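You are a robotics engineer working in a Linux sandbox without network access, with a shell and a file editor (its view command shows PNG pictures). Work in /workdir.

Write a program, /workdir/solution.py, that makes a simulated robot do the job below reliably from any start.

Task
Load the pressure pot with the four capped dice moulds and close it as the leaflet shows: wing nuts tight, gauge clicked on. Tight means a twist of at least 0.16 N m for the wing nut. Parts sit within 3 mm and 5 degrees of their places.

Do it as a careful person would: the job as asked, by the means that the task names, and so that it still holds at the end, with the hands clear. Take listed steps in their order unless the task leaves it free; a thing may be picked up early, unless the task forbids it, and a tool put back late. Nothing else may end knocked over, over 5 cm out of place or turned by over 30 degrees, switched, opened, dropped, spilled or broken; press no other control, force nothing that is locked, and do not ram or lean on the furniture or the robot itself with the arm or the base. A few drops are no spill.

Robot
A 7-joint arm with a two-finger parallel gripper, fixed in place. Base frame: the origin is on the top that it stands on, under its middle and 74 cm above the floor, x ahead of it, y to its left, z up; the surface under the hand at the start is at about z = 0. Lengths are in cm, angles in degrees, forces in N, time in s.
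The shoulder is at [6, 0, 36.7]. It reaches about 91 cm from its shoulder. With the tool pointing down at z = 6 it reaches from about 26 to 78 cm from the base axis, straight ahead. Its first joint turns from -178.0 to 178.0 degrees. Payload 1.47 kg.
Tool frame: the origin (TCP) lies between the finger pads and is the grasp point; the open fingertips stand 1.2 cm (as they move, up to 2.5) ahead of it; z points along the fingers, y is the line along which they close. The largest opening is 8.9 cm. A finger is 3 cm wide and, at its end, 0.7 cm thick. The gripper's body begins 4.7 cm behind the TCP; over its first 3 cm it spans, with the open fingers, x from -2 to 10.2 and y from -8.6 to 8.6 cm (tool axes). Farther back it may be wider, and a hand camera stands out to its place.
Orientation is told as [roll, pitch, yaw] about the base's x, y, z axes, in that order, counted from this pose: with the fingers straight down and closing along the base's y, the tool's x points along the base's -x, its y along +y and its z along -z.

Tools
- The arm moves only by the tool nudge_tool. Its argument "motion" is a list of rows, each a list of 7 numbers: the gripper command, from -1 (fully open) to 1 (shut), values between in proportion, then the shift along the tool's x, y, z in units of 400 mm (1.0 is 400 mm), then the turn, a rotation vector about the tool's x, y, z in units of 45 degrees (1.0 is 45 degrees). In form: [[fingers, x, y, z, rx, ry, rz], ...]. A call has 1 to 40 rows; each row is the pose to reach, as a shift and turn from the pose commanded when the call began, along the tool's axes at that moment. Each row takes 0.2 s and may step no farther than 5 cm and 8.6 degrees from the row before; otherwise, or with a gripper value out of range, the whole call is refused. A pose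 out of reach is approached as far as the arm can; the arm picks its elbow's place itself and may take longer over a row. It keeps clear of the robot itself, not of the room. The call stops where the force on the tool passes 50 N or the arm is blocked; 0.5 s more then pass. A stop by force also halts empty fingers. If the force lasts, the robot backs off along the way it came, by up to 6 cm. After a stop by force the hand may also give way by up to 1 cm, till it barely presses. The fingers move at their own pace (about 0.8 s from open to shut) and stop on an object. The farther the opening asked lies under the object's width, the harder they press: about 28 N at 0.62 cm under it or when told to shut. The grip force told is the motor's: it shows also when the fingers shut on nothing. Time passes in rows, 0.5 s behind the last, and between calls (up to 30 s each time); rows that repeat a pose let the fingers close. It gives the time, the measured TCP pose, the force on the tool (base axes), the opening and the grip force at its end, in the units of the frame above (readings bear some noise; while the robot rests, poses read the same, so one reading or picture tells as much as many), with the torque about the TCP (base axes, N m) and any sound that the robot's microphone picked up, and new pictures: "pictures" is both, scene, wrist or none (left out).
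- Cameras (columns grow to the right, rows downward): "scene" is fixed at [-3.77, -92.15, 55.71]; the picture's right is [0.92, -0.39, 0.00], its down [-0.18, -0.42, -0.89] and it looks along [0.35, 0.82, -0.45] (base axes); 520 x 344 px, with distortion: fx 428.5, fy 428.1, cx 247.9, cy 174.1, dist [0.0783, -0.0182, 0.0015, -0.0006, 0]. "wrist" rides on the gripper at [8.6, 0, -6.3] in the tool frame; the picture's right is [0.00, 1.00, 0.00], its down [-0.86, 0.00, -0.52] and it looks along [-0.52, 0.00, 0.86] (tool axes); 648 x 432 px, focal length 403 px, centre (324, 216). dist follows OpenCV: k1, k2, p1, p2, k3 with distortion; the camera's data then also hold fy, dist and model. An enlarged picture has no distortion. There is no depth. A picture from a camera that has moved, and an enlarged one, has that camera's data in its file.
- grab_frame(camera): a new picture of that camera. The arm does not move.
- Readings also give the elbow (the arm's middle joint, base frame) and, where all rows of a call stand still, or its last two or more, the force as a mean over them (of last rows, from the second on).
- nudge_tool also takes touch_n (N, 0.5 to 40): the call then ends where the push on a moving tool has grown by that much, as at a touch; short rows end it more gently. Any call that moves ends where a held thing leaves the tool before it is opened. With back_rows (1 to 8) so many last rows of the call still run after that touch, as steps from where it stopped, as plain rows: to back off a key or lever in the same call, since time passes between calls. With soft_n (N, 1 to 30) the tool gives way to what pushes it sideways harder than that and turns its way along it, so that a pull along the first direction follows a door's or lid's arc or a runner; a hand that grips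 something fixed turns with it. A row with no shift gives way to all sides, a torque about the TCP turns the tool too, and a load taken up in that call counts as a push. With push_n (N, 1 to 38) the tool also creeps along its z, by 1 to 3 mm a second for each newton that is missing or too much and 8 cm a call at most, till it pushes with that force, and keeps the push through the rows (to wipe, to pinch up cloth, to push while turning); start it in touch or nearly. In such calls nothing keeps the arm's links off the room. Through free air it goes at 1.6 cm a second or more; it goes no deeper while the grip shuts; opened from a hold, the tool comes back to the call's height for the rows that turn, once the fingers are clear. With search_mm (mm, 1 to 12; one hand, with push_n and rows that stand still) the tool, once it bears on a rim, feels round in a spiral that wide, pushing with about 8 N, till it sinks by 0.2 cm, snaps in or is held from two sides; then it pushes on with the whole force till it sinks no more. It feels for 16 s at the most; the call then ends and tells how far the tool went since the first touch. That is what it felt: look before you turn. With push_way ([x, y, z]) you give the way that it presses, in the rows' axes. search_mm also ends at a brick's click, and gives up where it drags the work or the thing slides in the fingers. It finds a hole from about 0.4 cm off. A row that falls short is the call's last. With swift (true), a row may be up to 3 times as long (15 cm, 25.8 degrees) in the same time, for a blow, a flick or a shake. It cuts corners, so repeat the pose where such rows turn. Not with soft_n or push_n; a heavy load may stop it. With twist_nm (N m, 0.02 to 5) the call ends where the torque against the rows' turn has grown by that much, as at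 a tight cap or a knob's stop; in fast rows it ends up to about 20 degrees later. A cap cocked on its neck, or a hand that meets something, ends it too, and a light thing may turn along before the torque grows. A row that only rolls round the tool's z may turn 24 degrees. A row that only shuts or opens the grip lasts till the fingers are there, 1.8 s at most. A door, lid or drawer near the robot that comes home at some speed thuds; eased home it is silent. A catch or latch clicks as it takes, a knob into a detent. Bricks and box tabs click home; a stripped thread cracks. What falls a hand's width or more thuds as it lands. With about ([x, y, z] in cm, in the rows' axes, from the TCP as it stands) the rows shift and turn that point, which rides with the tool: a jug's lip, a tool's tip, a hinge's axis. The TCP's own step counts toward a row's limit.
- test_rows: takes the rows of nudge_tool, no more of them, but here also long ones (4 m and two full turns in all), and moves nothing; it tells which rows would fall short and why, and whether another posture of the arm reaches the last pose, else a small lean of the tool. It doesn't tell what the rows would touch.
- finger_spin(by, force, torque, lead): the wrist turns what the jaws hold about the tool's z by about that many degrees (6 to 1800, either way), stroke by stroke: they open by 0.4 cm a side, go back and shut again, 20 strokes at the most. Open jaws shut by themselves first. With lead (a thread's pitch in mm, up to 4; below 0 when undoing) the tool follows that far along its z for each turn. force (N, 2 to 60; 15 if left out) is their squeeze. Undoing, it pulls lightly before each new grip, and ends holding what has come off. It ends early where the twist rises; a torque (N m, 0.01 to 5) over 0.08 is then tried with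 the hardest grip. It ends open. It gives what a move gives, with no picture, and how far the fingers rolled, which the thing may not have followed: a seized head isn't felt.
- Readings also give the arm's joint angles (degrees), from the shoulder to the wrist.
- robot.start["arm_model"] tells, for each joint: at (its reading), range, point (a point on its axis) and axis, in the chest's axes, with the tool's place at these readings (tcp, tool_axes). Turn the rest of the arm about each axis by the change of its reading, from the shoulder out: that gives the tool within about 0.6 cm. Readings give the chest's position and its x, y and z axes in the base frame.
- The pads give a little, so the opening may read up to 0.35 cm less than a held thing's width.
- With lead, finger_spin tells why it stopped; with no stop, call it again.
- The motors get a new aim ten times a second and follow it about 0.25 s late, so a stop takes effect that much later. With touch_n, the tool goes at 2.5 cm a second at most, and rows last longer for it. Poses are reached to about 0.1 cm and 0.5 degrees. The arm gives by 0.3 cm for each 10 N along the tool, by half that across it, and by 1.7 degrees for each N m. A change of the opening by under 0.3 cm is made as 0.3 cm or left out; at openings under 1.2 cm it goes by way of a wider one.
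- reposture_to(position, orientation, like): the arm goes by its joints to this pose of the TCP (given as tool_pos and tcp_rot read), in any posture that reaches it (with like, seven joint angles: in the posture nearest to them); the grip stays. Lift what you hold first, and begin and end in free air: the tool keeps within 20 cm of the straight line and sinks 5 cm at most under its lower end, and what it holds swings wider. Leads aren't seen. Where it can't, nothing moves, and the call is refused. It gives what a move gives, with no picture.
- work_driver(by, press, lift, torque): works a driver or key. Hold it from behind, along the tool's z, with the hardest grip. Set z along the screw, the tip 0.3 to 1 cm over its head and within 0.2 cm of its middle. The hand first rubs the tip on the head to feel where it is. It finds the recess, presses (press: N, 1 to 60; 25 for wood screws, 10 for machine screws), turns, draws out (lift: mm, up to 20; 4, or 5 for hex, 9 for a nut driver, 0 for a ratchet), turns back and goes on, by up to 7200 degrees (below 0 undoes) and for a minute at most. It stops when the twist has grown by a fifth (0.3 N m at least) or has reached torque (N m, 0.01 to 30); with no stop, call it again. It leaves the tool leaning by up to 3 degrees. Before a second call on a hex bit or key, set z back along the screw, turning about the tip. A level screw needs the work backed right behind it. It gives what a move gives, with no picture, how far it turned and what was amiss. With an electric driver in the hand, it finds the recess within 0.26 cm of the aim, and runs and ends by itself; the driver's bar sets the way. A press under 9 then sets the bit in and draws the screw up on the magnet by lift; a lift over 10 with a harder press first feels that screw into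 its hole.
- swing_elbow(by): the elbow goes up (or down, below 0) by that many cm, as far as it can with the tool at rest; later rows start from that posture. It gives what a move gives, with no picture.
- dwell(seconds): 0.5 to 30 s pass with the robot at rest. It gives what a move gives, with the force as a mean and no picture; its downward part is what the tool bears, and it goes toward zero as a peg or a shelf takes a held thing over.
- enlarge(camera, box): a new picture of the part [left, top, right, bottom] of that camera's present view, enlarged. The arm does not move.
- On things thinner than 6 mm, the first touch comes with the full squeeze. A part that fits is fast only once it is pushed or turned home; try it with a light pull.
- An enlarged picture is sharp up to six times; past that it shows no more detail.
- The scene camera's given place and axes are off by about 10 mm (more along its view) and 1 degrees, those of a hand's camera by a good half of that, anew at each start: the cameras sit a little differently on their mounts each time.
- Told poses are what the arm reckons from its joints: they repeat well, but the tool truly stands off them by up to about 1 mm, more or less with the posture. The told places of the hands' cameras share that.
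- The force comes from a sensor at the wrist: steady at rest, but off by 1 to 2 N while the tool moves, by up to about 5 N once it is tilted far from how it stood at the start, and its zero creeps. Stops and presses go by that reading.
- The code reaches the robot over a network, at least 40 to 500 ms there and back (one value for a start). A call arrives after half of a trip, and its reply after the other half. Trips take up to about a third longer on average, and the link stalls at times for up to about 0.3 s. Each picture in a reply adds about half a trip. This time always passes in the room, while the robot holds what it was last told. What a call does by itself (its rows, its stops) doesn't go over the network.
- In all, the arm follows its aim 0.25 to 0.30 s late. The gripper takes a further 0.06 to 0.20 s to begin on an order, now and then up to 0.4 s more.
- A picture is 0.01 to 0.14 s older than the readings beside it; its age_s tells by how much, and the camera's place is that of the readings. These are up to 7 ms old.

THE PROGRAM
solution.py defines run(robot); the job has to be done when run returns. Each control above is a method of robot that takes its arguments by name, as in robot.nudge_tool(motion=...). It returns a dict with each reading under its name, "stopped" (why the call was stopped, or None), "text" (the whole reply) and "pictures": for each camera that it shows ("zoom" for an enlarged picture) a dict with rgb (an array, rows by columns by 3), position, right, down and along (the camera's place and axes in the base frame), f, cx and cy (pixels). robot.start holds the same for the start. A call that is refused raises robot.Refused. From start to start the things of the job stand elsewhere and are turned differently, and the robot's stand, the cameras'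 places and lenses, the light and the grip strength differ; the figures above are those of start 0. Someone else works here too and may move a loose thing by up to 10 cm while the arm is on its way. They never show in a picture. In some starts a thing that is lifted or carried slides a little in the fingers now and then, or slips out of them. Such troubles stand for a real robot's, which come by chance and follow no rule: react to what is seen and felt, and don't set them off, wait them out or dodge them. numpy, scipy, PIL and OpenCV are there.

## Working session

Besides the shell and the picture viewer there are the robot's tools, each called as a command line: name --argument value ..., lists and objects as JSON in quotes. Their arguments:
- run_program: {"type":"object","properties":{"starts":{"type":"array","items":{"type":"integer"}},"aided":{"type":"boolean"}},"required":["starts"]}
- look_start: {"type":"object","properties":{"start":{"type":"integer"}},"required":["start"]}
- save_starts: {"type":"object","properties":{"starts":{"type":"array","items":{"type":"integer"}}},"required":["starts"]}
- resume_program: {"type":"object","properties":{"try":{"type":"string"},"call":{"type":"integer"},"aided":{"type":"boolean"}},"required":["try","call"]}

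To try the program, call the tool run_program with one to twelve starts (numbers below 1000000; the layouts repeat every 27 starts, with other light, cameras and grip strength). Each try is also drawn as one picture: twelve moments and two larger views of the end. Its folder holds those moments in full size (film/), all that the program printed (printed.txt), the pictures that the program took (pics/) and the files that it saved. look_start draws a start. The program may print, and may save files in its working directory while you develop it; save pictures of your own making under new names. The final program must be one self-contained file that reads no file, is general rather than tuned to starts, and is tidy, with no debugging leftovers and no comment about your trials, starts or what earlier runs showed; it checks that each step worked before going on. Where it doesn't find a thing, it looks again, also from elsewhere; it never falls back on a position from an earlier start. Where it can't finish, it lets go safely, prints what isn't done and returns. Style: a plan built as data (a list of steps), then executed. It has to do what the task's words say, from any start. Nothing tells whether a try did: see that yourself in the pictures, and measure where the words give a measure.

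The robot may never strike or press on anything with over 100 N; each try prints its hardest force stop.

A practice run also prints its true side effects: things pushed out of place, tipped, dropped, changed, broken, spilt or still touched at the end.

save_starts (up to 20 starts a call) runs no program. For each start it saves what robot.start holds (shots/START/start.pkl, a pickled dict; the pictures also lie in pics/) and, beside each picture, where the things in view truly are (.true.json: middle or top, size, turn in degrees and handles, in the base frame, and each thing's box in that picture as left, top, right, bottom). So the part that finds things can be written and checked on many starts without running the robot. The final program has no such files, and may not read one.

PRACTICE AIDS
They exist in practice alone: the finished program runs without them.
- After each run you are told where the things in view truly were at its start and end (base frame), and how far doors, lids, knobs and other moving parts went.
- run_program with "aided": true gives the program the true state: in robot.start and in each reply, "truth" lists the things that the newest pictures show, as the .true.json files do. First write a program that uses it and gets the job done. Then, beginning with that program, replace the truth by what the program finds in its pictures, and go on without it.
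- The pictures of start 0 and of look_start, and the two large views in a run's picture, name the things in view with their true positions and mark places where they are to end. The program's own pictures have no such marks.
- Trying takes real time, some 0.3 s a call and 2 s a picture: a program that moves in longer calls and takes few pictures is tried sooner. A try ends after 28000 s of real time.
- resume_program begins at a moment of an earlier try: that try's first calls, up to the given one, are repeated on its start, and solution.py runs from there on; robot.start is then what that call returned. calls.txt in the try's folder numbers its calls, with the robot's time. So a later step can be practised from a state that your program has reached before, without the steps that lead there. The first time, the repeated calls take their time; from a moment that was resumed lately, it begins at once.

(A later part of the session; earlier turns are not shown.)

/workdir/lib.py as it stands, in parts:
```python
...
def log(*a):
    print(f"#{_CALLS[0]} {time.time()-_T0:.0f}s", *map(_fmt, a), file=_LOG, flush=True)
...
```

run_program --starts '[20,15,26,9,10,13,14,16,17,18,19,25]' --aided true

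```text
start 20: the program ran to its end; ended at 2014 s after 1153 calls; force stops 0; side effects: none; picture: runs/031_start20/film.png
truly, at the start (base frame, cm): mould carrier middle [22.5, 21.0, 4.2], turned -90.0 degrees; mould cap middle [38.4, 41.1, 1.9], turned 173.0 degrees; dice mould middle [18.5, 32.1, 2.5], turned 90.0 degrees; mould cap middle [38.6, 27.0, 1.9], turned 161.0 degrees; dice mould middle [32.0, 32.2, 2.5], turned 91.0 degrees; mould cap middle [47.9, 33.7, 1.5], turned -41.0 degrees; dice mould middle [26.0, 32.1, 2.5], turned 90.0 degrees; pot cover middle [39.4, -39.2, 3.5], turned -122.0 degrees; wing nut middle [18.9, -15.8, 2.1], turned -71.0 degrees; wing nut middle [12.0, -14.7, 1.6], turned -173.0 degrees; wing nut middle [9.9, -33.1, 0.7], turned -101.0 degrees; wing nut middle [10.9, -43.8, 0.8], turned -90.0 degrees; pressure gauge middle [32.0, -20.0, 2.9], turned -35.0 degrees; pot leaflet middle [59.9, -2.0, 13.3], turned -91.0 degrees
truly, at the end (base frame, cm): pot cover middle [26.5, 0.0, 11.3], turned -90.0 degrees; wing nut middle [32.8, -6.4, 10.5], turned 136.0 degrees; wing nut middle [32.8, 6.3, 10.5], turned -19.0 degrees; wing nut middle [20.1, -6.4, 10.5], turned 21.0 degrees; wing nut middle [20.1, 6.3, 10.5], turned 68.0 degrees; pressure gauge middle [26.5, 0.0, 14.3], turned -90.0 degrees; pressure pot middle [26.5, 0.0, 6.0], turned -90.0 degrees; blue carrying board middle [30.0, 0.0, 0.5], turned -90.0 degrees; pot leaflet middle [59.9, -2.0, 13.3], turned -91.0 degrees
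The pot is loaded and closed.

start 15: the program ran to its end; ended at 2285 s after 1123 calls; force stops 0; side effects: none; picture: runs/031_start15/film.png
truly, at the start (base frame, cm): mould carrier middle [22.5, 11.0, 4.2], turned -90.0 degrees; mould cap middle [33.6, 28.6, 1.9], turned -1.0 degrees; mould cap middle [37.5, 22.1, 1.9], turned 90.0 degrees; dice mould middle [28.2, 26.2, 2.5], turned -86.0 degrees; mould cap middle [45.8, 35.0, 1.4], turned -77.0 degrees; dice mould middle [36.1, 35.7, 2.0], turned 99.0 degrees; pot cover middle [43.3, -47.5, 3.5], turned 90.0 degrees; wing nut middle [10.2, -29.8, 0.7], turned 98.0 degrees; wing nut middle [24.5, -25.3, 2.1], turned -96.0 degrees; wing nut middle [10.8, -22.6, 0.8], turned -85.0 degrees; wing nut middle [13.6, -50.9, 2.1], turned -144.0 degrees; pressure gauge middle [32.3, -25.2, 2.9], turned 157.0 degrees; pot leaflet middle [59.1, -9.6, 13.3], turned -89.0 degrees; pressure pot middle [26.5, -10.0, 6.0], turned -90.0 degrees; blue carrying board middle [30.0, -10.0, 0.5], turned -90.0 degrees
truly, at the end (base frame, cm): pot cover middle [26.5, -10.0, 11.3], turned -90.0 degrees; wing nut middle [32.8, -3.6, 10.5], turned 64.0 degrees; wing nut middle [20.1, -3.7, 10.5], turned -58.0 degrees; wing nut middle [20.2, -16.4, 10.5], turned -144.0 degrees; wing nut middle [32.9, -16.3, 10.5], turned -76.0 degrees; pressure gauge middle [26.5, -10.0, 14.3], turned -91.0 degrees; pressure pot middle [26.5, -10.0, 6.0], turned -89.0 degrees; blue carrying board middle [30.0, -10.0, 0.5], turned -90.0 degrees; pot leaflet middle [59.1, -9.6, 13.3], turned -89.0 degrees
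wing nut 2: there is no way to grasp it
The pot is loaded and closed.

start 26: the program ran to its end; ended at 3430 s after 2104 calls; force stops 0; side effects: none; picture: runs/031_start26/film.png
truly, at the start (base frame, cm): mould carrier middle [22.5, 41.0, 4.2], turned -90.0 degrees; mould cap middle [36.9, 61.8, 1.9], turned 96.0 degrees; dice mould middle [18.5, 52.1, 2.5], turned 90.0 degrees; mould cap middle [35.5, 53.8, 1.9], turned -73.0 degrees; dice mould middle [26.0, 59.5, 2.5], turned 90.0 degrees; mould cap middle [46.7, 51.5, 1.9], turned 80.0 degrees; dice mould middle [32.1, 68.8, 1.5], turned 172.0 degrees; mould cap middle [44.8, 40.4, 1.9], turned 59.0 degrees; pot cover middle [41.2, -18.2, 3.5], turned -109.0 degrees; wing nut middle [9.1, -15.2, 1.1], turned -39.0 degrees; wing nut middle [25.0, 2.0, 2.1], turned -62.0 degrees; wing nut middle [23.4, -25.9, 0.7], turned 15.0 degrees; pressure gauge middle [41.6, 27.6, 2.9], turned -2.0 degrees; pressure pot middle [26.5, 20.0, 6.0], turned -90.0 degrees; pot leaflet middle [59.1, 19.8, 13.3], turned -88.0 degrees; blue carrying board middle [30.0, 20.0, 0.5], turned -90.0 degrees
truly, at the end (base frame, cm): pot cover middle [26.5, 20.0, 11.3], turned -90.0 degrees; wing nut middle [16.7, 6.2, 2.1], turned -106.0 degrees; wing nut middle [20.1, 26.3, 10.5], turned 15.0 degrees; wing nut middle [32.9, 13.7, 10.5], turned 81.0 degrees; wing nut middle [32.8, 26.4, 10.5], turned -101.0 degrees; pressure gauge middle [41.6, 27.6, 2.9], turned -2.0 degrees
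mould 4: it does not sit in its place
mould 4: it does not sit in its place
cap 4: it is no longer where it was
wing nut 2: it has slipped out of the fingers
wing nut 2: it has slipped out of the fingers
wing nut 3: it has slipped out of the fingers
wing nut 4: no wing nut is in sight
wing nut 4: no wing nut is in sight
wing nut 4: there is no way to grasp it
wing nut 4: no wing nut is in sight
wing nut 4: the pot is not clearly seen
wing nut 4: the pot is not clearly seen
solution.py:123: RuntimeWarning: overflow encountered in square
  r = np.sqrt((points[..., 0] - self.at[0]) ** 2 + (points[..., 1] - self.at[1]) ** 2)
solution.py:126: RuntimeWarning: overflow encountered in multiply
  return np.where((side > 0) & (end > 0), np.sqrt(side * side + end * end), np.maximum(side, end))
wing nut 4: the pot is not in sight
solution.py:133: RuntimeWarning: overflow encountered in multiply
  root = np.sqrt(np.maximum(b * b - a * ((start * start).sum(1) - radius ** 2), 0))
solution.py:133: RuntimeWarning: invalid value encountered in subtract
  root = np.sqrt(np.maximum(b * b - a * ((start * start).sum(1) - radius ** 2), 0))
solution.py:130: RuntimeWarning: overflow encountered in multiply
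  a, b = np.maximum((way * way).sum(1), 1e-9), (start * way).sum(1)
wing nut 4: the pot is not in sight
Not done: wing nut 4, gauge.

start 9: the program ran to its end; ended at 1739 s after 1044 calls; force stops 0; side effects: none; picture: runs/031_start9/film.png
truly, at the start (base frame, cm): mould carrier middle [22.5, 11.0, 4.2], turned -90.0 degrees; dice mould middle [18.5, 29.5, 2.5], turned 90.0 degrees; mould cap middle [37.5, 29.5, 1.9], turned 90.0 degrees; dice mould middle [18.5, 22.1, 2.5], turned 90.0 degrees; mould cap middle [33.2, 22.9, 1.9], turned -99.0 degrees; dice mould middle [31.7, 30.7, 2.5], turned 99.0 degrees; mould cap middle [40.5, 17.4, 1.9], turned 129.0 degrees; dice mould middle [26.0, 22.1, 2.5], turned 90.0 degrees; mould cap middle [43.5, 9.2, 1.9], turned 172.0 degrees; pot cover middle [35.0, -42.5, 3.5], turned -90.0 degrees; wing nut middle [8.6, -48.6, 1.1], turned -146.0 degrees; wing nut middle [14.7, -34.8, 2.1], turned -19.0 degrees; wing nut middle [23.7, -24.6, 2.1], turned 164.0 degrees; wing nut middle [17.8, -52.5, 2.1], turned 94.0 degrees; pressure gauge middle [43.8, 1.9, 2.9], turned -31.0 degrees; pot leaflet middle [59.4, -9.1, 13.3], turned -91.0 degrees
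truly, at the end (base frame, cm): pot cover middle [26.5, -10.1, 11.3], turned -90.0 degrees; wing nut middle [20.1, -16.4, 10.5], turned 54.0 degrees; wing nut middle [32.9, -16.4, 10.5], turned -32.0 degrees; wing nut middle [32.9, -3.7, 10.5], turned 158.0 degrees; wing nut middle [20.1, -3.7, 10.5], turned -66.0 degrees; pressure gauge middle [26.5, -10.1, 14.3], turned -89.0 degrees; pressure pot middle [26.5, -10.0, 6.0], turned -90.0 degrees; blue carrying board middle [30.0, -10.0, 0.5], turned -90.0 degrees; pot leaflet middle [59.4, -9.1, 13.3], turned -91.0 degrees
mould 2: it does not sit in its place
The pot is loaded and closed.

start 10: the program ran to its end; ended at 2051 s after 1199 calls; force stops 0; side effects: none; picture: runs/031_start10/film.png
truly, at the start (base frame, cm): mould carrier middle [22.5, 31.0, 4.2], turned -90.0 degrees; dice mould middle [18.5, 49.5, 2.5], turned 90.0 degrees; mould cap middle [33.1, 55.5, 1.1], turned -95.0 degrees; dice mould middle [18.5, 42.1, 2.5], turned 90.0 degrees; mould cap middle [35.2, 36.0, 1.9], turned 49.0 degrees; dice mould middle [32.2, 43.4, 2.5], turned 90.0 degrees; mould cap middle [39.7, 50.0, 1.9], turned -79.0 degrees; dice mould middle [26.0, 42.1, 2.5], turned 90.0 degrees; mould cap middle [34.3, 27.2, 1.9], turned -126.0 degrees; pot cover middle [42.0, -28.8, 3.5], turned 94.0 degrees; wing nut middle [21.5, -19.7, 2.1], turned 92.0 degrees; pressure gauge middle [41.8, 10.3, 2.9], turned -55.0 degrees; pot leaflet middle [59.5, 8.3, 13.3], turned -90.0 degrees; pressure pot middle [26.5, 10.0, 6.0], turned -90.0 degrees; blue carrying board middle [30.0, 10.0, 0.5], turned -90.0 degrees
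truly, at the end (base frame, cm): pot cover middle [26.5, 10.0, 11.3], turned -90.0 degrees; wing nut middle [32.8, 16.4, 10.5], turned 180.0 degrees; wing nut middle [20.1, 3.7, 10.5], turned 146.0 degrees; wing nut middle [32.8, 3.7, 10.5], turned 174.0 degrees; wing nut middle [20.1, 16.4, 10.5], turned 148.0 degrees; pressure gauge middle [26.5, 10.0, 14.3], turned -89.0 degrees; pressure pot middle [26.5, 10.0, 6.0], turned -90.0 degrees; blue carrying board middle [30.0, 10.0, 0.5], turned -90.0 degrees; pot leaflet middle [59.5, 8.3, 13.3], turned -90.0 degrees
mould 2: it has slipped out of the fingers
mould 3: it has slipped out of the fingers
The pot is loaded and closed.

start 13: the program ran to its end; ended at 1764 s after 1060 calls; force stops 0; side effects: none; picture: runs/031_start13/film.png
truly, at the start (base frame, cm): mould carrier middle [22.5, 11.0, 4.2], turned -90.0 degrees; mould cap middle [35.6, 29.7, 1.9], turned -88.0 degrees; mould cap middle [36.1, 17.0, 1.9], turned 135.0 degrees; dice mould middle [26.0, 22.6, 2.5], turned -171.0 degrees; mould cap middle [44.9, 19.5, 1.9], turned 68.0 degrees; dice mould middle [34.6, 37.2, 1.5], turned -67.0 degrees; mould cap middle [44.4, -0.4, 1.9], turned 105.0 degrees; pot cover middle [35.8, -50.5, 3.5], turned -167.0 degrees; wing nut middle [9.5, -44.7, 1.1], turned -58.0 degrees; wing nut middle [16.4, -32.1, 2.1], turned -4.0 degrees; wing nut middle [10.6, -34.9, 1.1], turned -5.0 degrees; wing nut middle [18.3, -53.6, 2.1], turned 143.0 degrees; pressure gauge middle [34.9, -27.6, 2.9], turned -78.0 degrees; pressure pot middle [26.5, -10.0, 6.0], turned -90.0 degrees; blue carrying board middle [30.0, -10.0, 0.5], turned -90.0 degrees
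truly, at the end (base frame, cm): pot cover middle [26.6, -10.0, 11.2], turned -90.0 degrees; wing nut middle [20.2, -16.4, 10.5], turned -134.0 degrees; wing nut middle [20.1, -3.6, 10.5], turned -61.0 degrees; wing nut middle [32.9, -3.6, 10.5], turned -73.0 degrees; wing nut middle [32.9, -16.3, 10.5], turned 118.0 degrees; pressure gauge middle [26.6, -10.0, 14.3], turned -89.0 degrees; pressure pot middle [26.5, -10.0, 6.0], turned -90.0 degrees; blue carrying board middle [30.0, -10.0, 0.5], turned -90.0 degrees; pot leaflet middle [59.9, -10.0, 13.3], turned -91.0 degrees
mould 1: it is no longer where it was
mould 3: the fingers met something
The pot is loaded and closed.

start 14: the program ran to its end; ended at 2123 s after 1295 calls; force stops 0; side effects: none; picture: runs/031_start14/film.png
truly, at the start (base frame, cm): mould carrier middle [22.5, 11.0, 4.2], turned -90.0 degrees; mould cap middle [35.4, 32.3, 1.9], turned 117.0 degrees; dice mould middle [18.5, 22.1, 2.5], turned 90.0 degrees; mould cap middle [37.5, 22.1, 1.9], turned 90.0 degrees; dice mould middle [25.9, 25.3, 2.5], turned 2.0 degrees; mould cap middle [48.3, 19.3, 1.4], turned -152.0 degrees; dice mould middle [32.5, 38.7, 1.5], turned 102.0 degrees; mould cap middle [37.9, 12.1, 1.9], turned 57.0 degrees; pot cover middle [37.3, -48.2, 3.5], turned 115.0 degrees; wing nut middle [11.5, -35.4, 1.2], turned -148.0 degrees; wing nut middle [11.7, -45.4, 1.3], turned 177.0 degrees; wing nut middle [14.7, -24.5, 2.1], turned -21.0 degrees; wing nut middle [26.3, -28.0, 2.1], turned 40.0 degrees; pressure gauge middle [43.7, -4.8, 2.9], turned -106.0 degrees; pot leaflet middle [58.5, -10.0, 13.3], turned -90.0 degrees; pressure pot middle [26.5, -10.0, 6.0], turned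 -90.0 degrees
truly, at the end (base frame, cm): pot cover middle [26.5, -9.9, 11.3], turned -90.0 degrees; wing nut middle [20.1, -3.5, 10.5], turned -58.0 degrees; wing nut middle [32.9, -3.5, 10.5], turned 133.0 degrees; wing nut middle [32.8, -16.3, 10.5], turned 137.0 degrees; wing nut middle [20.1, -16.3, 10.5], turned -128.0 degrees; pressure gauge middle [26.5, -9.9, 14.3], turned -91.0 degrees; pressure pot middle [26.5, -9.9, 6.0], turned -90.0 degrees; blue carrying board middle [30.0, -9.9, 0.5], turned -90.0 degrees; pot leaflet middle [58.5, -10.0, 13.3], turned -90.0 degrees
wing nut 2: there is no way to its place
wing nut 2: there is no way to its place
wing nut 2: there is no way to its place
wing nut 2: there is no way to its place
The pot is loaded and closed.

start 16: the program ran to its end; ended at 3171 s after 1671 calls; force stops 0; side effects: none; picture: runs/031_start16/film.png
truly, at the start (base frame, cm): mould carrier middle [22.5, 11.0, 4.2], turned -90.0 degrees; dice mould middle [18.5, 29.5, 2.5], turned 90.0 degrees; mould cap middle [36.9, 32.6, 1.9], turned 119.0 degrees; dice mould middle [18.5, 22.1, 2.5], turned 90.0 degrees; mould cap middle [34.7, 22.8, 1.9], turned -94.0 degrees; dice mould middle [32.4, 39.4, 1.5], turned -99.0 degrees; mould cap middle [44.2, 35.0, 1.4], turned 67.0 degrees; dice mould middle [26.0, 22.1, 2.5], turned 90.0 degrees; mould cap middle [41.5, 4.5, 1.9], turned 118.0 degrees; pot cover middle [37.5, -48.9, 3.5], turned -160.0 degrees; wing nut middle [22.2, -25.8, 2.1], turned -155.0 degrees; wing nut middle [8.8, -33.3, 1.1], turned 85.0 degrees; wing nut middle [9.4, -45.3, 1.1], turned 125.0 degrees; wing nut middle [20.9, -53.2, 2.1], turned 160.0 degrees; pressure gauge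 middle [29.3, -25.9, 2.9], turned 145.0 degrees
truly, at the end (base frame, cm): pot cover middle [26.4, -10.0, 11.3], turned -90.0 degrees; wing nut middle [20.2, -3.6, 10.5], turned -45.0 degrees; wing nut middle [20.2, -16.4, 10.5], turned -136.0 degrees; wing nut middle [32.9, -3.6, 10.5], turned 103.0 degrees; wing nut middle [32.9, -16.3, 10.5], turned -81.0 degrees; pressure gauge middle [26.4, -10.0, 14.3], turned -100.0 degrees; pressure pot middle [26.5, -10.0, 6.0], turned -90.0 degrees; blue carrying board middle [30.0, -10.0, 0.5], turned -90.0 degrees; pot leaflet middle [59.7, -10.9, 13.3], turned -91.0 degrees
carrier: it does not go in
carrier: there is no way to its place
carrier: it has slipped out of the fingers
carrier: there is no way to its place
carrier: there is no way to its place
mould 1: it does not go in
mould 3: it does not sit in its place
cover: it has slipped out of the fingers
wing nut 2: there is no way to its place
gauge: it has not snapped in
The pot is loaded and closed.

start 17: the program ran to its end; ended at 2956 s after 1626 calls; force stops 0; side effects: none; picture: runs/031_start17/film.png
truly, at the start (base frame, cm): mould carrier middle [22.5, 11.0, 4.2], turned -90.0 degrees; dice mould middle [18.5, 29.5, 2.5], turned 90.0 degrees; mould cap middle [33.7, 29.4, 1.9], turned 40.0 degrees; dice mould middle [18.5, 22.1, 2.5], turned 90.0 degrees; mould cap middle [37.5, 22.1, 1.9], turned 90.0 degrees; dice mould middle [32.1, 39.5, 1.5], turned 43.0 degrees; mould cap middle [46.5, 15.8, 1.9], turned 173.0 degrees; dice mould middle [26.0, 22.1, 2.5], turned 90.0 degrees; mould cap middle [40.2, -3.1, 1.9], turned -93.0 degrees; pot cover middle [37.3, -48.9, 3.5], turned 30.0 degrees; wing nut middle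 [20.3, -24.4, 2.1], turned 13.0 degrees; wing nut middle [11.4, -36.2, 1.1], turned -86.0 degrees; wing nut middle [11.5, -46.2, 1.2], turned 2.0 degrees; wing nut middle [12.0, -51.0, 1.5], turned 167.0 degrees; pressure gauge middle [33.9, -24.1, 2.9], turned 4.0 degrees; pot leaflet middle [59.2, -11.0, 13.3], turned -92.0 degrees
truly, at the end (base frame, cm): pot cover middle [26.6, -9.9, 11.3], turned -90.0 degrees; wing nut middle [20.2, -16.3, 10.5], turned -142.0 degrees; wing nut middle [33.0, -3.6, 10.5], turned -138.0 degrees; wing nut middle [20.3, -3.6, 10.5], turned 112.0 degrees; wing nut middle [33.0, -16.4, 10.5], turned -142.0 degrees; pressure gauge middle [26.6, -9.9, 14.3], turned -93.0 degrees; pressure pot middle [26.6, -10.0, 6.0], turned -90.0 degrees; blue carrying board middle [30.1, -10.0, 0.5], turned -90.0 degrees; pot leaflet middle [59.2, -11.0, 13.3], turned -92.0 degrees
cover: it does not go in
wing nut 1: it has slipped out of the fingers
wing nut 3: it has slipped out of the fingers
wing nut 4: it has slipped out of the fingers
gauge: it has not snapped in
The pot is loaded and closed.

start 18: the program ran to its end; ended at 2829 s after 1519 calls; force stops 0; side effects: none; picture: runs/031_start18/film.png
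truly, at the start (base frame, cm): mould carrier middle [22.5, 11.0, 4.2], turned -90.0 degrees; dice mould middle [18.5, 29.5, 2.5], turned 90.0 degrees; mould cap middle [34.8, 37.8, 0.9], turned 21.0 degrees; dice mould middle [18.5, 22.1, 2.5], turned 90.0 degrees; mould cap middle [35.8, 30.4, 1.9], turned 160.0 degrees; dice mould middle [26.0, 29.5, 2.5], turned 90.0 degrees; mould cap middle [46.4, 30.3, 1.9], turned 36.0 degrees; dice mould middle [30.2, 23.1, 2.5], turned 94.0 degrees; mould cap middle [43.3, 1.2, 1.9], turned -80.0 degrees; pot cover middle [38.1, -48.4, 3.5], turned -86.0 degrees; wing nut middle [11.4, -33.3, 1.1], turned -84.0 degrees; wing nut middle [13.5, -43.8, 2.1], turned -65.0 degrees; wing nut middle [13.8, -50.9, 2.1], turned -13.0 degrees; pressure gauge middle [33.9, 7.8, 2.9], turned -162.0 degrees; pot leaflet middle [58.7, -10.2, 13.3], turned -90.0 degrees; pressure pot middle [26.5, -10.0, 6.0], turned -90.0 degrees
truly, at the end (base frame, cm): pot cover middle [26.6, -10.0, 11.3], turned -90.0 degrees; wing nut middle [20.2, -16.4, 10.5], turned 43.0 degrees; wing nut middle [20.2, -3.6, 10.5], turned 120.0 degrees; wing nut middle [32.9, -3.6, 10.5], turned 15.0 degrees; wing nut middle [32.9, -16.3, 10.5], turned 47.0 degrees; pressure gauge middle [26.6, -10.0, 14.3], turned -90.0 degrees; pressure pot middle [26.6, -10.0, 6.0], turned -90.0 degrees; blue carrying board middle [30.1, -10.0, 0.5], turned -90.0 degrees; pot leaflet middle [58.7, -10.2, 13.3], turned -90.0 degrees
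mould 3: it does not sit in its place
cap 2: it is no longer where it was
cap 3: it has slipped out of the fingers
cap 4: it has slipped out of the fingers
wing nut 1: it does not go in
The pot is loaded and closed.

start 19: the program ran to its end; ended at 2163 s after 1201 calls; force stops 0; side effects: none; picture: runs/031_start19/film.png
truly, at the start (base frame, cm): mould carrier middle [22.5, 11.0, 4.2], turned -90.0 degrees; dice mould middle [18.5, 29.5, 2.5], turned 90.0 degrees; mould cap middle [35.7, 39.2, 0.9], turned 79.0 degrees; dice mould middle [18.5, 22.1, 2.5], turned 90.0 degrees; mould cap middle [38.3, 18.0, 1.9], turned 54.0 degrees; dice mould middle [30.4, 25.1, 2.5], turned 46.0 degrees; mould cap middle [48.1, 26.2, 1.4], turned -78.0 degrees; dice mould middle [38.0, 28.1, 2.5], turned 113.0 degrees; mould cap middle [34.6, -26.9, 1.9], turned 115.0 degrees; pot cover middle [36.9, -51.5, 3.5], turned -172.0 degrees; wing nut middle [21.1, -29.9, 2.1], turned 62.0 degrees; wing nut middle [11.7, -25.9, 1.3], turned 31.0 degrees; wing nut middle [10.9, -48.2, 1.1], turned 100.0 degrees; wing nut middle [16.9, -52.5, 2.1], turned -58.0 degrees; pressure gauge middle [42.6, -4.8, 2.9], turned 68.0 degrees; pot leaflet middle [58.5, -10.0, 13.3], turned -90.0 degrees
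truly, at the end (base frame, cm): pot cover middle [26.6, -10.0, 11.3], turned -90.0 degrees; wing nut middle [20.2, -16.3, 10.5], turned -136.0 degrees; wing nut middle [32.9, -3.6, 10.5], turned 114.0 degrees; wing nut middle [20.2, -3.6, 10.5], turned 120.0 degrees; wing nut middle [33.0, -16.3, 10.5], turned -64.0 degrees; pressure gauge middle [26.6, -10.0, 14.3], turned -90.0 degrees; pressure pot middle [26.6, -10.0, 6.0], turned -90.0 degrees; blue carrying board middle [30.1, -10.0, 0.5], turned -90.0 degrees; pot leaflet middle [58.5, -10.0, 13.3], turned -90.0 degrees
carrier: it is no longer where it was
wing nut 2: the fingers met something
wing nut 2: the fingers met something
The pot is loaded and closed.

start 25: the program ran to its end; ended at 1705 s after 1032 calls; force stops 0; side effects: none; picture: runs/031_start25/film.png
truly, at the start (base frame, cm): mould carrier middle [22.5, 11.0, 4.2], turned -90.0 degrees; dice mould middle [18.5, 29.5, 2.5], turned 90.0 degrees; mould cap middle [32.3, 35.5, 1.1], turned 136.0 degrees; dice mould middle [18.5, 22.1, 2.5], turned 90.0 degrees; mould cap middle [34.8, 15.2, 1.9], turned -89.0 degrees; dice mould middle [28.3, 26.3, 2.5], turned 12.0 degrees; mould cap middle [44.2, 28.0, 1.9], turned 93.0 degrees; dice mould middle [38.5, 20.9, 2.5], turned -80.0 degrees; mould cap middle [41.6, -15.0, 1.9], turned 15.0 degrees; pot cover middle [43.9, -45.3, 3.5], turned 169.0 degrees; wing nut middle [10.7, -48.3, 0.8], turned -95.0 degrees; wing nut middle [9.1, -33.8, 1.1], turned -22.0 degrees; wing nut middle [11.2, -38.8, 1.1], turned 172.0 degrees; wing nut middle [18.2, -50.5, 2.1], turned -30.0 degrees; pressure gauge middle [42.2, -7.2, 2.9], turned 61.0 degrees; pressure pot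 middle [26.5, -10.0, 6.0], turned -90.0 degrees
truly, at the end (base frame, cm): pot cover middle [26.6, -9.9, 11.3], turned -90.0 degrees; wing nut middle [20.2, -3.6, 10.5], turned -58.0 degrees; wing nut middle [20.2, -16.3, 10.5], turned 35.0 degrees; wing nut middle [32.9, -3.6, 10.5], turned -106.0 degrees; wing nut middle [32.9, -16.3, 10.5], turned -153.0 degrees; pressure gauge middle [26.6, -9.9, 14.3], turned -90.0 degrees; pressure pot middle [26.5, -10.0, 6.0], turned -90.0 degrees; blue carrying board middle [30.0, -10.0, 0.5], turned -90.0 degrees; pot leaflet middle [59.7, -6.2, 13.3], turned -89.0 degrees
The pot is loaded and closed.
```

```bash
cd /workdir; cat > lg.sh <<'EOF'
#!/bin/bash
# lg.sh RUN START FROM TO [width]: full log between calls
sed -E 's/^#([0-9]+) [0-9]+s /\1 /; s/ tilt 0 yawerr/ y/; s/-0\.00/0/g; s/0\.00/0/g; s/\b0\././g; s/; the commanded pose.*//' /workdir/runs/$1_start$2/log.txt | awk -v a=$3 -v b=$4 '$1>=a && $1<=b' | grep -vE "REFUSED|   from|STATE|force on the tool changed|the torque" | cut -c1-${5:-170}
EOF
chmod +x lg.sh; for s in 20 15 26 9 10 13 14 16 17 18 19 25; do echo "-- $s: $(grep -E 'TROUBLE' runs/031_start$s/log.txt | sed -E 's/^#([0-9]+) [0-9]+s TROUBLE/\1/' | cut -c1-32 | tr '\n' ';') $(tail -1 runs/031_start$s/log.txt)"; done; ./lg.sh 031 26 1080 1500 | grep -vE "stroke|creep|  fits|travel True" | head -120
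```

```text
-- 20:  #1153 2882s END cpu 265.12 MB 313
-- 15: 671 wing nut 2 there is no way t; #1123 3125s END cpu 252.11 MB 272
-- 26: 334 mould 4 it does not sit in i;465 mould 4 it does not sit in i;687 cap 4 it is no longer where ;1043 wing nut 2 it has slipped o;1078 wing nut 2 it has slipped o;1313 wing nut 3 it has slipped o;1533 wing nut 4 no wing nut is i;1667 wing nut 4 no wing nut is i;1746 wing nut 4 there is no way ;1930 wing nut 4 no wing nut is i;1973 wing nut 4 the pot is not c;2062 wing nut 4 the pot is not c;2083 wing nut 4 the pot is not i;2104 wing nut 4 the pot is not i; #2104 4138s END cpu 598.70 MB 263
-- 9: 229 mould 2 it does not sit in i; #1044 2603s END cpu 212.78 MB 275
-- 10: 183 mould 2 it has slipped out o;255 mould 3 it has slipped out o; #1199 3017s END cpu 312.88 MB 270
-- 13: 117 mould 1 it is no longer wher;249 mould 3 the fingers met some; #1060 2643s END cpu 250.60 MB 272
-- 14: 753 wing nut 2 there is no way t;798 wing nut 2 there is no way t;842 wing nut 2 there is no way t;952 wing nut 2 there is no way t; #1295 3032s END cpu 309.27 MB 275
-- 16: 185 carrier it does not go in;232 carrier there is no way to i;274 carrier it has slipped out o;343 carrier there is no way to i;386 carrier there is no way to i;574 mould 1 it does not go in;777 mould 3 it does not sit in i;1114 cover it has slipped out of;1284 wing nut 2 there is no way ;1626 gauge it has not snapped in; #1671 3966s END cpu 410.01 MB 270
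-- 17: 754 cover it does not go in;847 wing nut 1 it has slipped ou;1173 wing nut 3 it has slipped o;1375 wing nut 4 it has slipped o;1564 gauge it has not snapped in; #1626 3855s END cpu 315.13 MB 269
-- 18: 270 mould 3 it does not sit in i;459 cap 2 it is no longer where ;583 cap 3 it has slipped out of ;744 cap 4 it has slipped out of ;1054 wing nut 1 it does not go i; #1519 3584s END cpu 302.91 MB 291
-- 19: 73 carrier it is no longer where;775 wing nut 2 the fingers met s;803 wing nut 2 the fingers met s; #1201 2948s END cpu 266.35 MB 320
-- 25:  #1032 2551s END cpu 208.55 MB 275
1089 pot [26.55 19.97 8.81] -89.99 .72 moved [-.06 -.01] -.06 mount [.28 .23 -1.46] [-.24 .23 .24] | err [.05 -.03 -.04] y .01
1096 inspect wing nut 2 [23.92 -23.53 1.84] tilt 90 score .66 | err [.02 -.03 .04] tilt 90 yawerr -.40
1096 REGRASP 3.95 90 25.00
1104 hover [-.03 .05 0] .74 | err [-.02 .01 .04] tilt 90 yawerr -.09
1111 grip 3.97 25.00 [-.66 .71 .01] [.02 .02 -.21]
1112 gripped [-.15 0 .12] [.06 -1.18 -.08] .66 | err [-.03 .10 .04] tilt 90 yawerr -1.30
1121 in hand [.09 .02 -.09] [.06 1.85 -.10] .79 | err [-.03 0 .13] tilt 25 yawerr -1.36
1133 inspect wing nut 2 [32.98 -20.18 2.10] tilt 0 score .71 | err [-.02 .02 0] y .05
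1138 hover [.02 0 0] .79 | err [.01 .02 0] y -.48
1142 grip 1.67 20.30 [-.52 .36 -.03] [.06 -.04 -.04]
1143 gripped [-.10 -.01 .03] [.03 2.14 .08] .85 | err [-.05 .03 0] y -.30
1151 in hand [.02 -.01 -.02] [0 .64 .02] .77 | err [-.05 .01 .02] y 0
1152 base [-.02 -.01 0] .61 | err [-.01 -.05 -.06] y -.12
1158 down [0 0] [-.05 .02 -.01] [-.74 -1.15 3.48]
1163 pull True [0 -.01 0] [.30 1.30 .40]
1199 pot [26.58 19.95 8.81] -89.74 .68 moved [.03 -.01] .25 mount [.28 .23 -1.46] [-.24 .23 .24] | err [.08 -.05 -.04] y .26
1206 check wing nut 2 [-.02 -.07 -.06] [.01 .55 104.23] .70 | err [0 .01 -.05] y -.65
1206 ===== wing nut 3
1207 inspect wing nut 0 [12.80 19.60 2.10] tilt 0 score .47 | err [-7.30 -6.70 -8.40] y -15.00
1241 pot [26.54 19.97 8.80] -89.80 .76 moved [.01 -.02] -.20 mount [.28 .23 -1.46] [-.24 .23 .24] | err [.04 -.03 -.05] y .20
1249 survey [('gau', 42, 28, .66), ('win', 17, 7, .51), ('win', 23, -26, .46)]
1249 inspect wing nut 0 [16.80 7.00 2.10] tilt 0 score .51 | err [-16.10 -6.70 -8.40] y -81.00
1257 inspect wing nut 2 [23.39 -25.98 .73] tilt 121.00 score .66 | err [-.01 .02 .03] tilt 121 yawerr .82
1257 REGRASP 4.00 60 90
1266 hover [0 0 0] .75 | err [-.02 .01 .03] tilt 121 yawerr .10
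1272 grip 4.00 27.40 [-.57 .60 -.07] [.05 .03 .07]
1273 gripped [.05 -.01 -.07] [.11 -2.75 -.03] .78 | err [-.04 .03 -.05] tilt 119 yawerr -.10
1281 in hand [-.14 -.01 .13] [.11 -.17 -.10] .80 | err [.02 .01 .02] tilt 87 yawerr .75
1295 inspect wing nut 2 [33.96 -19.94 1.84] tilt 90 score .64 | err [.06 .06 .04] tilt 90 yawerr .01
1295 REGRASP 3.95 90 25.00
1300 hover [0 -.02 0] .72 | err [.06 .05 .04] tilt 90 yawerr .24
1309 grip 3.92 21.50 [-1.14 .97 -.14] [-.06 .02 -.22]
1310 gripped [-.06 0 .04] [-.06 1.28 .01] .74 | err [.06 .07 .04] tilt 90 yawerr .23
1313 STOPPED reposture_to the held thing left the tool
1313 SOUND heard: thud
1313 TROUBLE wing nut 3 it has slipped out of the fingers
1313 SLIP at [27.82 -26.89 9.71] 89.00
1320 pot [26.53 19.98 8.80] -89.68 .72 moved [0 .01] .13 mount [.28 .23 -1.46] [-.24 .23 .24] | err [.03 -.02 -.05] y .32
1329 inspect wing nut 2 [25.87 -27.60 1.10] tilt 0 score .65 | err [-.03 0 0] y 0
1336 hover [-.03 0 0] .78 | err [-.06 0 0] y .60
1339 grip 1.67 19.50 [-.87 .61 -.34] [.02 0 0]
1340 gripped [-.10 -.03 .04] [.05 2.05 .03] .81 | err [.05 .01 0] y .50
1351 in hand [.01 0 -.01] [-.02 .02 .02] .82 | err [.08 .02 -.01] y .20
1352 base [-.03 .06 0] .67 | err [-.02 .03 -.07] y .19
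1358 down [0 0] [.02 -.01 -.03] [-.45 -.51 2.54]
1363 pull True [-.01 0 .01] [-1.20 .50 -.70]
1398 pot [26.54 19.95 8.80] -90.05 .68 moved [.01 -.02] -.37 mount [.28 .23 -1.46] [-.24 .23 .24] | err [.04 -.05 -.05] y -.05
1405 check wing nut 3 [-.12 -.09 .02] [.31 .25 -11.79] .65 | err [-.01 .01 .02] y -.97
1405 ===== wing nut 4
1441 pot [26.53 19.96 8.80] -89.86 .77 moved [.01 .03] -.07 mount [.28 .23 -1.46] [-.24 .23 .24] | err [.03 -.04 -.05] y .14
1448 survey [('gau', 42, 28, .64), ('win', 13, 21, .43)]
1448 inspect wing nut 0 [12.80 21.20 2.10] tilt 0 score .43 | err [-7.30 -5.10 -8.40] y -15.00
1467 inspect wing nut 2 [20.88 22.26 10.15] tilt 80.69 score .38 | err [.78 -4.04 -.35] y 45.57
1475 inspect wing nut 2 [21.00 18.29 8.91] tilt 83.81 score .40 | err [.90 -8.01 -1.59] y 72.83
```

```bash
cd /workdir && F='stroke|creep|  fits|travel True|gripped|hover'; echo 26; ./lg.sh 031 26 300 335 150| grep -vE "$F" | tail -9;  ./lg.sh 031 26 430 466 150| grep -vE "$F" | tail -8; ./lg.sh 031 26 985 1080 150| grep -vE "stroke|creep|  fits|hover|pot "; echo 14; ./lg.sh 031 14 715 990 130 | grep -vE "$F|pot |SHORT" | head -40; grep SHORT runs/031_start14/log.txt | cut -c1-260 | head -5
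```

```text
26
303 in hand [-.03 -.02 .03] [-.05 -1.22 .02] .63 | err [-.04 -.05 0] tilt 1 yawerr 4.70
304 base [.02 -.02 0] .58 | err [.05 .10 0] y .68
310 down [0 0] [.01 -.04 .58] [-1.30 -.61 2.93]
316 down [-.15 -.05] [-.15 -.05 .01] [-.70 -.37 4.02]
327 check mould 4 [.06 -.10 -.10] [.46 .37 -4.50] .67 | err [-.02 -.05 -.10] y .17
334 check mould 4 [.07 -.12 -.07] [.03 .49 -4.42] .65 | err [-.03 -.06 -.07] y .25
334 TROUBLE mould 4 it does not sit in its place
434 down [.15 -.05] [.15 -.03 .35] [-.34 -.99 3.96]
440 down [0 -.35] [.01 -.31 .29] [-1.01 -.30 3.48]
446 down [-.25 -.30] [-.22 -.28 .26] [-.30 -.85 3.50]
457 check mould 4 [-.03 -.10 .17] [1.72 4.08 -5.99] .51 | err [-.18 -.14 -.24] tilt 15 yawerr -.34
465 check mould 4 [-.02 -.03 .23] [3.25 3.88 -4.90] .45 | err [-.14 -.14 -.18] tilt 15 yawerr .80
465 TROUBLE mould 4 it does not sit in its place
1018 check wing nut 1 [-.04 -.02 -.08] [-.12 -.34 -9.06] .82 | err [-.04 .01 -.07] y -.29
1018 ===== wing nut 2
1028 inspect wing nut 2 [9.11 -15.21 1.10] tilt 0 score .67 | err [.01 -.01 0] y .01
1028 REGRASP 3.95 120 0
1037 grip 3.92 22.20 [-1.15 .44 1.25] [0 0 .04]
1038 gripped [-.16 -.03 .13] [-.08 -.27 .04] .82 | err [-.02 .03 -.01] y .37
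1043 STOPPED reposture_to the held thing left the tool
1043 SOUND heard: thud
1043 TROUBLE wing nut 2 it has slipped out of the fingers
1043 SLIP at [20.13 -25.35 15.76] 4.81
1059 inspect wing nut 2 [21.82 -24.81 4.60] tilt 93.30 score .35 | err [-2.18 -1.11 2.80] tilt 99 yawerr 17.43
1059 inspect wing nut 0 [15.80 5.80 2.10] tilt 0 score .53 | err [-.90 -.40 0] y -74.00
1066 inspect wing nut 2 [24.01 -23.74 1.82] tilt 98.34 score .75 | err [.01 -.04 .02] tilt 99 yawerr 1.49
1066 REGRASP 4.00 80 31.00
1075 grip 4.00 27.50 [-.78 .27 .69] [-.02 -.02 .01]
1076 gripped [-.08 0 .08] [.06 .43 -.09] .70 | err [.02 -.04 .02] tilt 100 yawerr -.29
1078 STOPPED nudge_tool stopped in row 3: the held thing left the tool
1078 TROUBLE wing nut 2 it has slipped out of the fingers
1078 SLIP at [23.98 -23.73 6.79] 97.99
14
717 grip 3.92 24.90 [.30 .03 -.12] [.01 -.04 .02]
727 in hand [-.07 .04 .03] [-.05 .74 0] .78 | err [.02 .01 -.03] tilt 1 yawerr -.01
738 inspect wing nut 2 [16.41 -46.88 2.10] tilt 0 score .70 | err [.01 .02 0] y .12
749 grip 1.68 18.90 [.33 -.07 .01] [-.02 -.01 .03]
752   travel False False [-40, 34, -37, 124, 37, 34, -32] [16, -47, 9]
753 TROUBLE wing nut 2 there is no way to its place
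760 in hand [-.07 .03 .08] [-.04 -.14 -.09] .84 | err [.02 .01 -.03] y .20
780 inspect wing nut 2 [16.45 -47.00 2.10] tilt 0 score .64 | err [.05 0 0] y -.35
794 grip 1.68 21.40 [.39 .02 .04] [.02 -.04 -.10]
797   travel False False [-48, 31, -29, 124, 29, 31, -98] [16, -47, 9]
798 TROUBLE wing nut 2 there is no way to its place
806 in hand [-.05 .04 .05] [-.01 -.24 -.04] .85 | err [0 .05 -.02] y 0
826 inspect wing nut 2 [16.57 -46.99 2.10] tilt 0 score .62 | err [.07 .01 0] y -.44
838 grip 1.68 21.30 [.53 .38 .27] [-.01 .02 -.07]
841   travel False False [-40, 34, -36, 124, 36, 34, 77] [17, -47, 9]
842 TROUBLE wing nut 2 there is no way to its place
846 in hand [0 -.03 .04] [-.08 .43 -.24] .84 | err [0 .05 0] y -.10
893 survey [('gau', 44, -5, .63), ('win', 12, -35, .61), ('win', 16, -47, .58), ('win', 26, -28, .57)]
901 inspect wing nut 2 [11.57 -35.36 1.19] tilt 6.98 score .74 | err [.07 .04 -.01] tilt 9 yawerr .10
901 REGRASP 3.95 180 0
912 grip 3.92 24.60 [.16 .22 -.03] [-.04 .01 -.04]
925 in hand [-.01 .03 .01] [.10 -.79 -.07] .73 | err [.05 .02 -.04] tilt 2 yawerr 0
936 inspect wing nut 2 [29.86 -39.54 2.10] tilt 0 score .75 | err [.06 .06 0] y -.52
948 grip 1.68 19.00 [.22 .17 .10] [-.02 -.06 -.01]
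951   travel False False [-8, 38, -49, 126, 50, 37, 14] [30, -40, 9]
952 TROUBLE wing nut 2 there is no way to its place
959 in hand [-.09 .03 .01] [-.05 .11 -.05] .84 | err [-.05 .03 .01] y 0
979 inspect wing nut 2 [29.96 -39.52 2.10] tilt 0 score .62 | err [.06 .08 0] y -1.23
```

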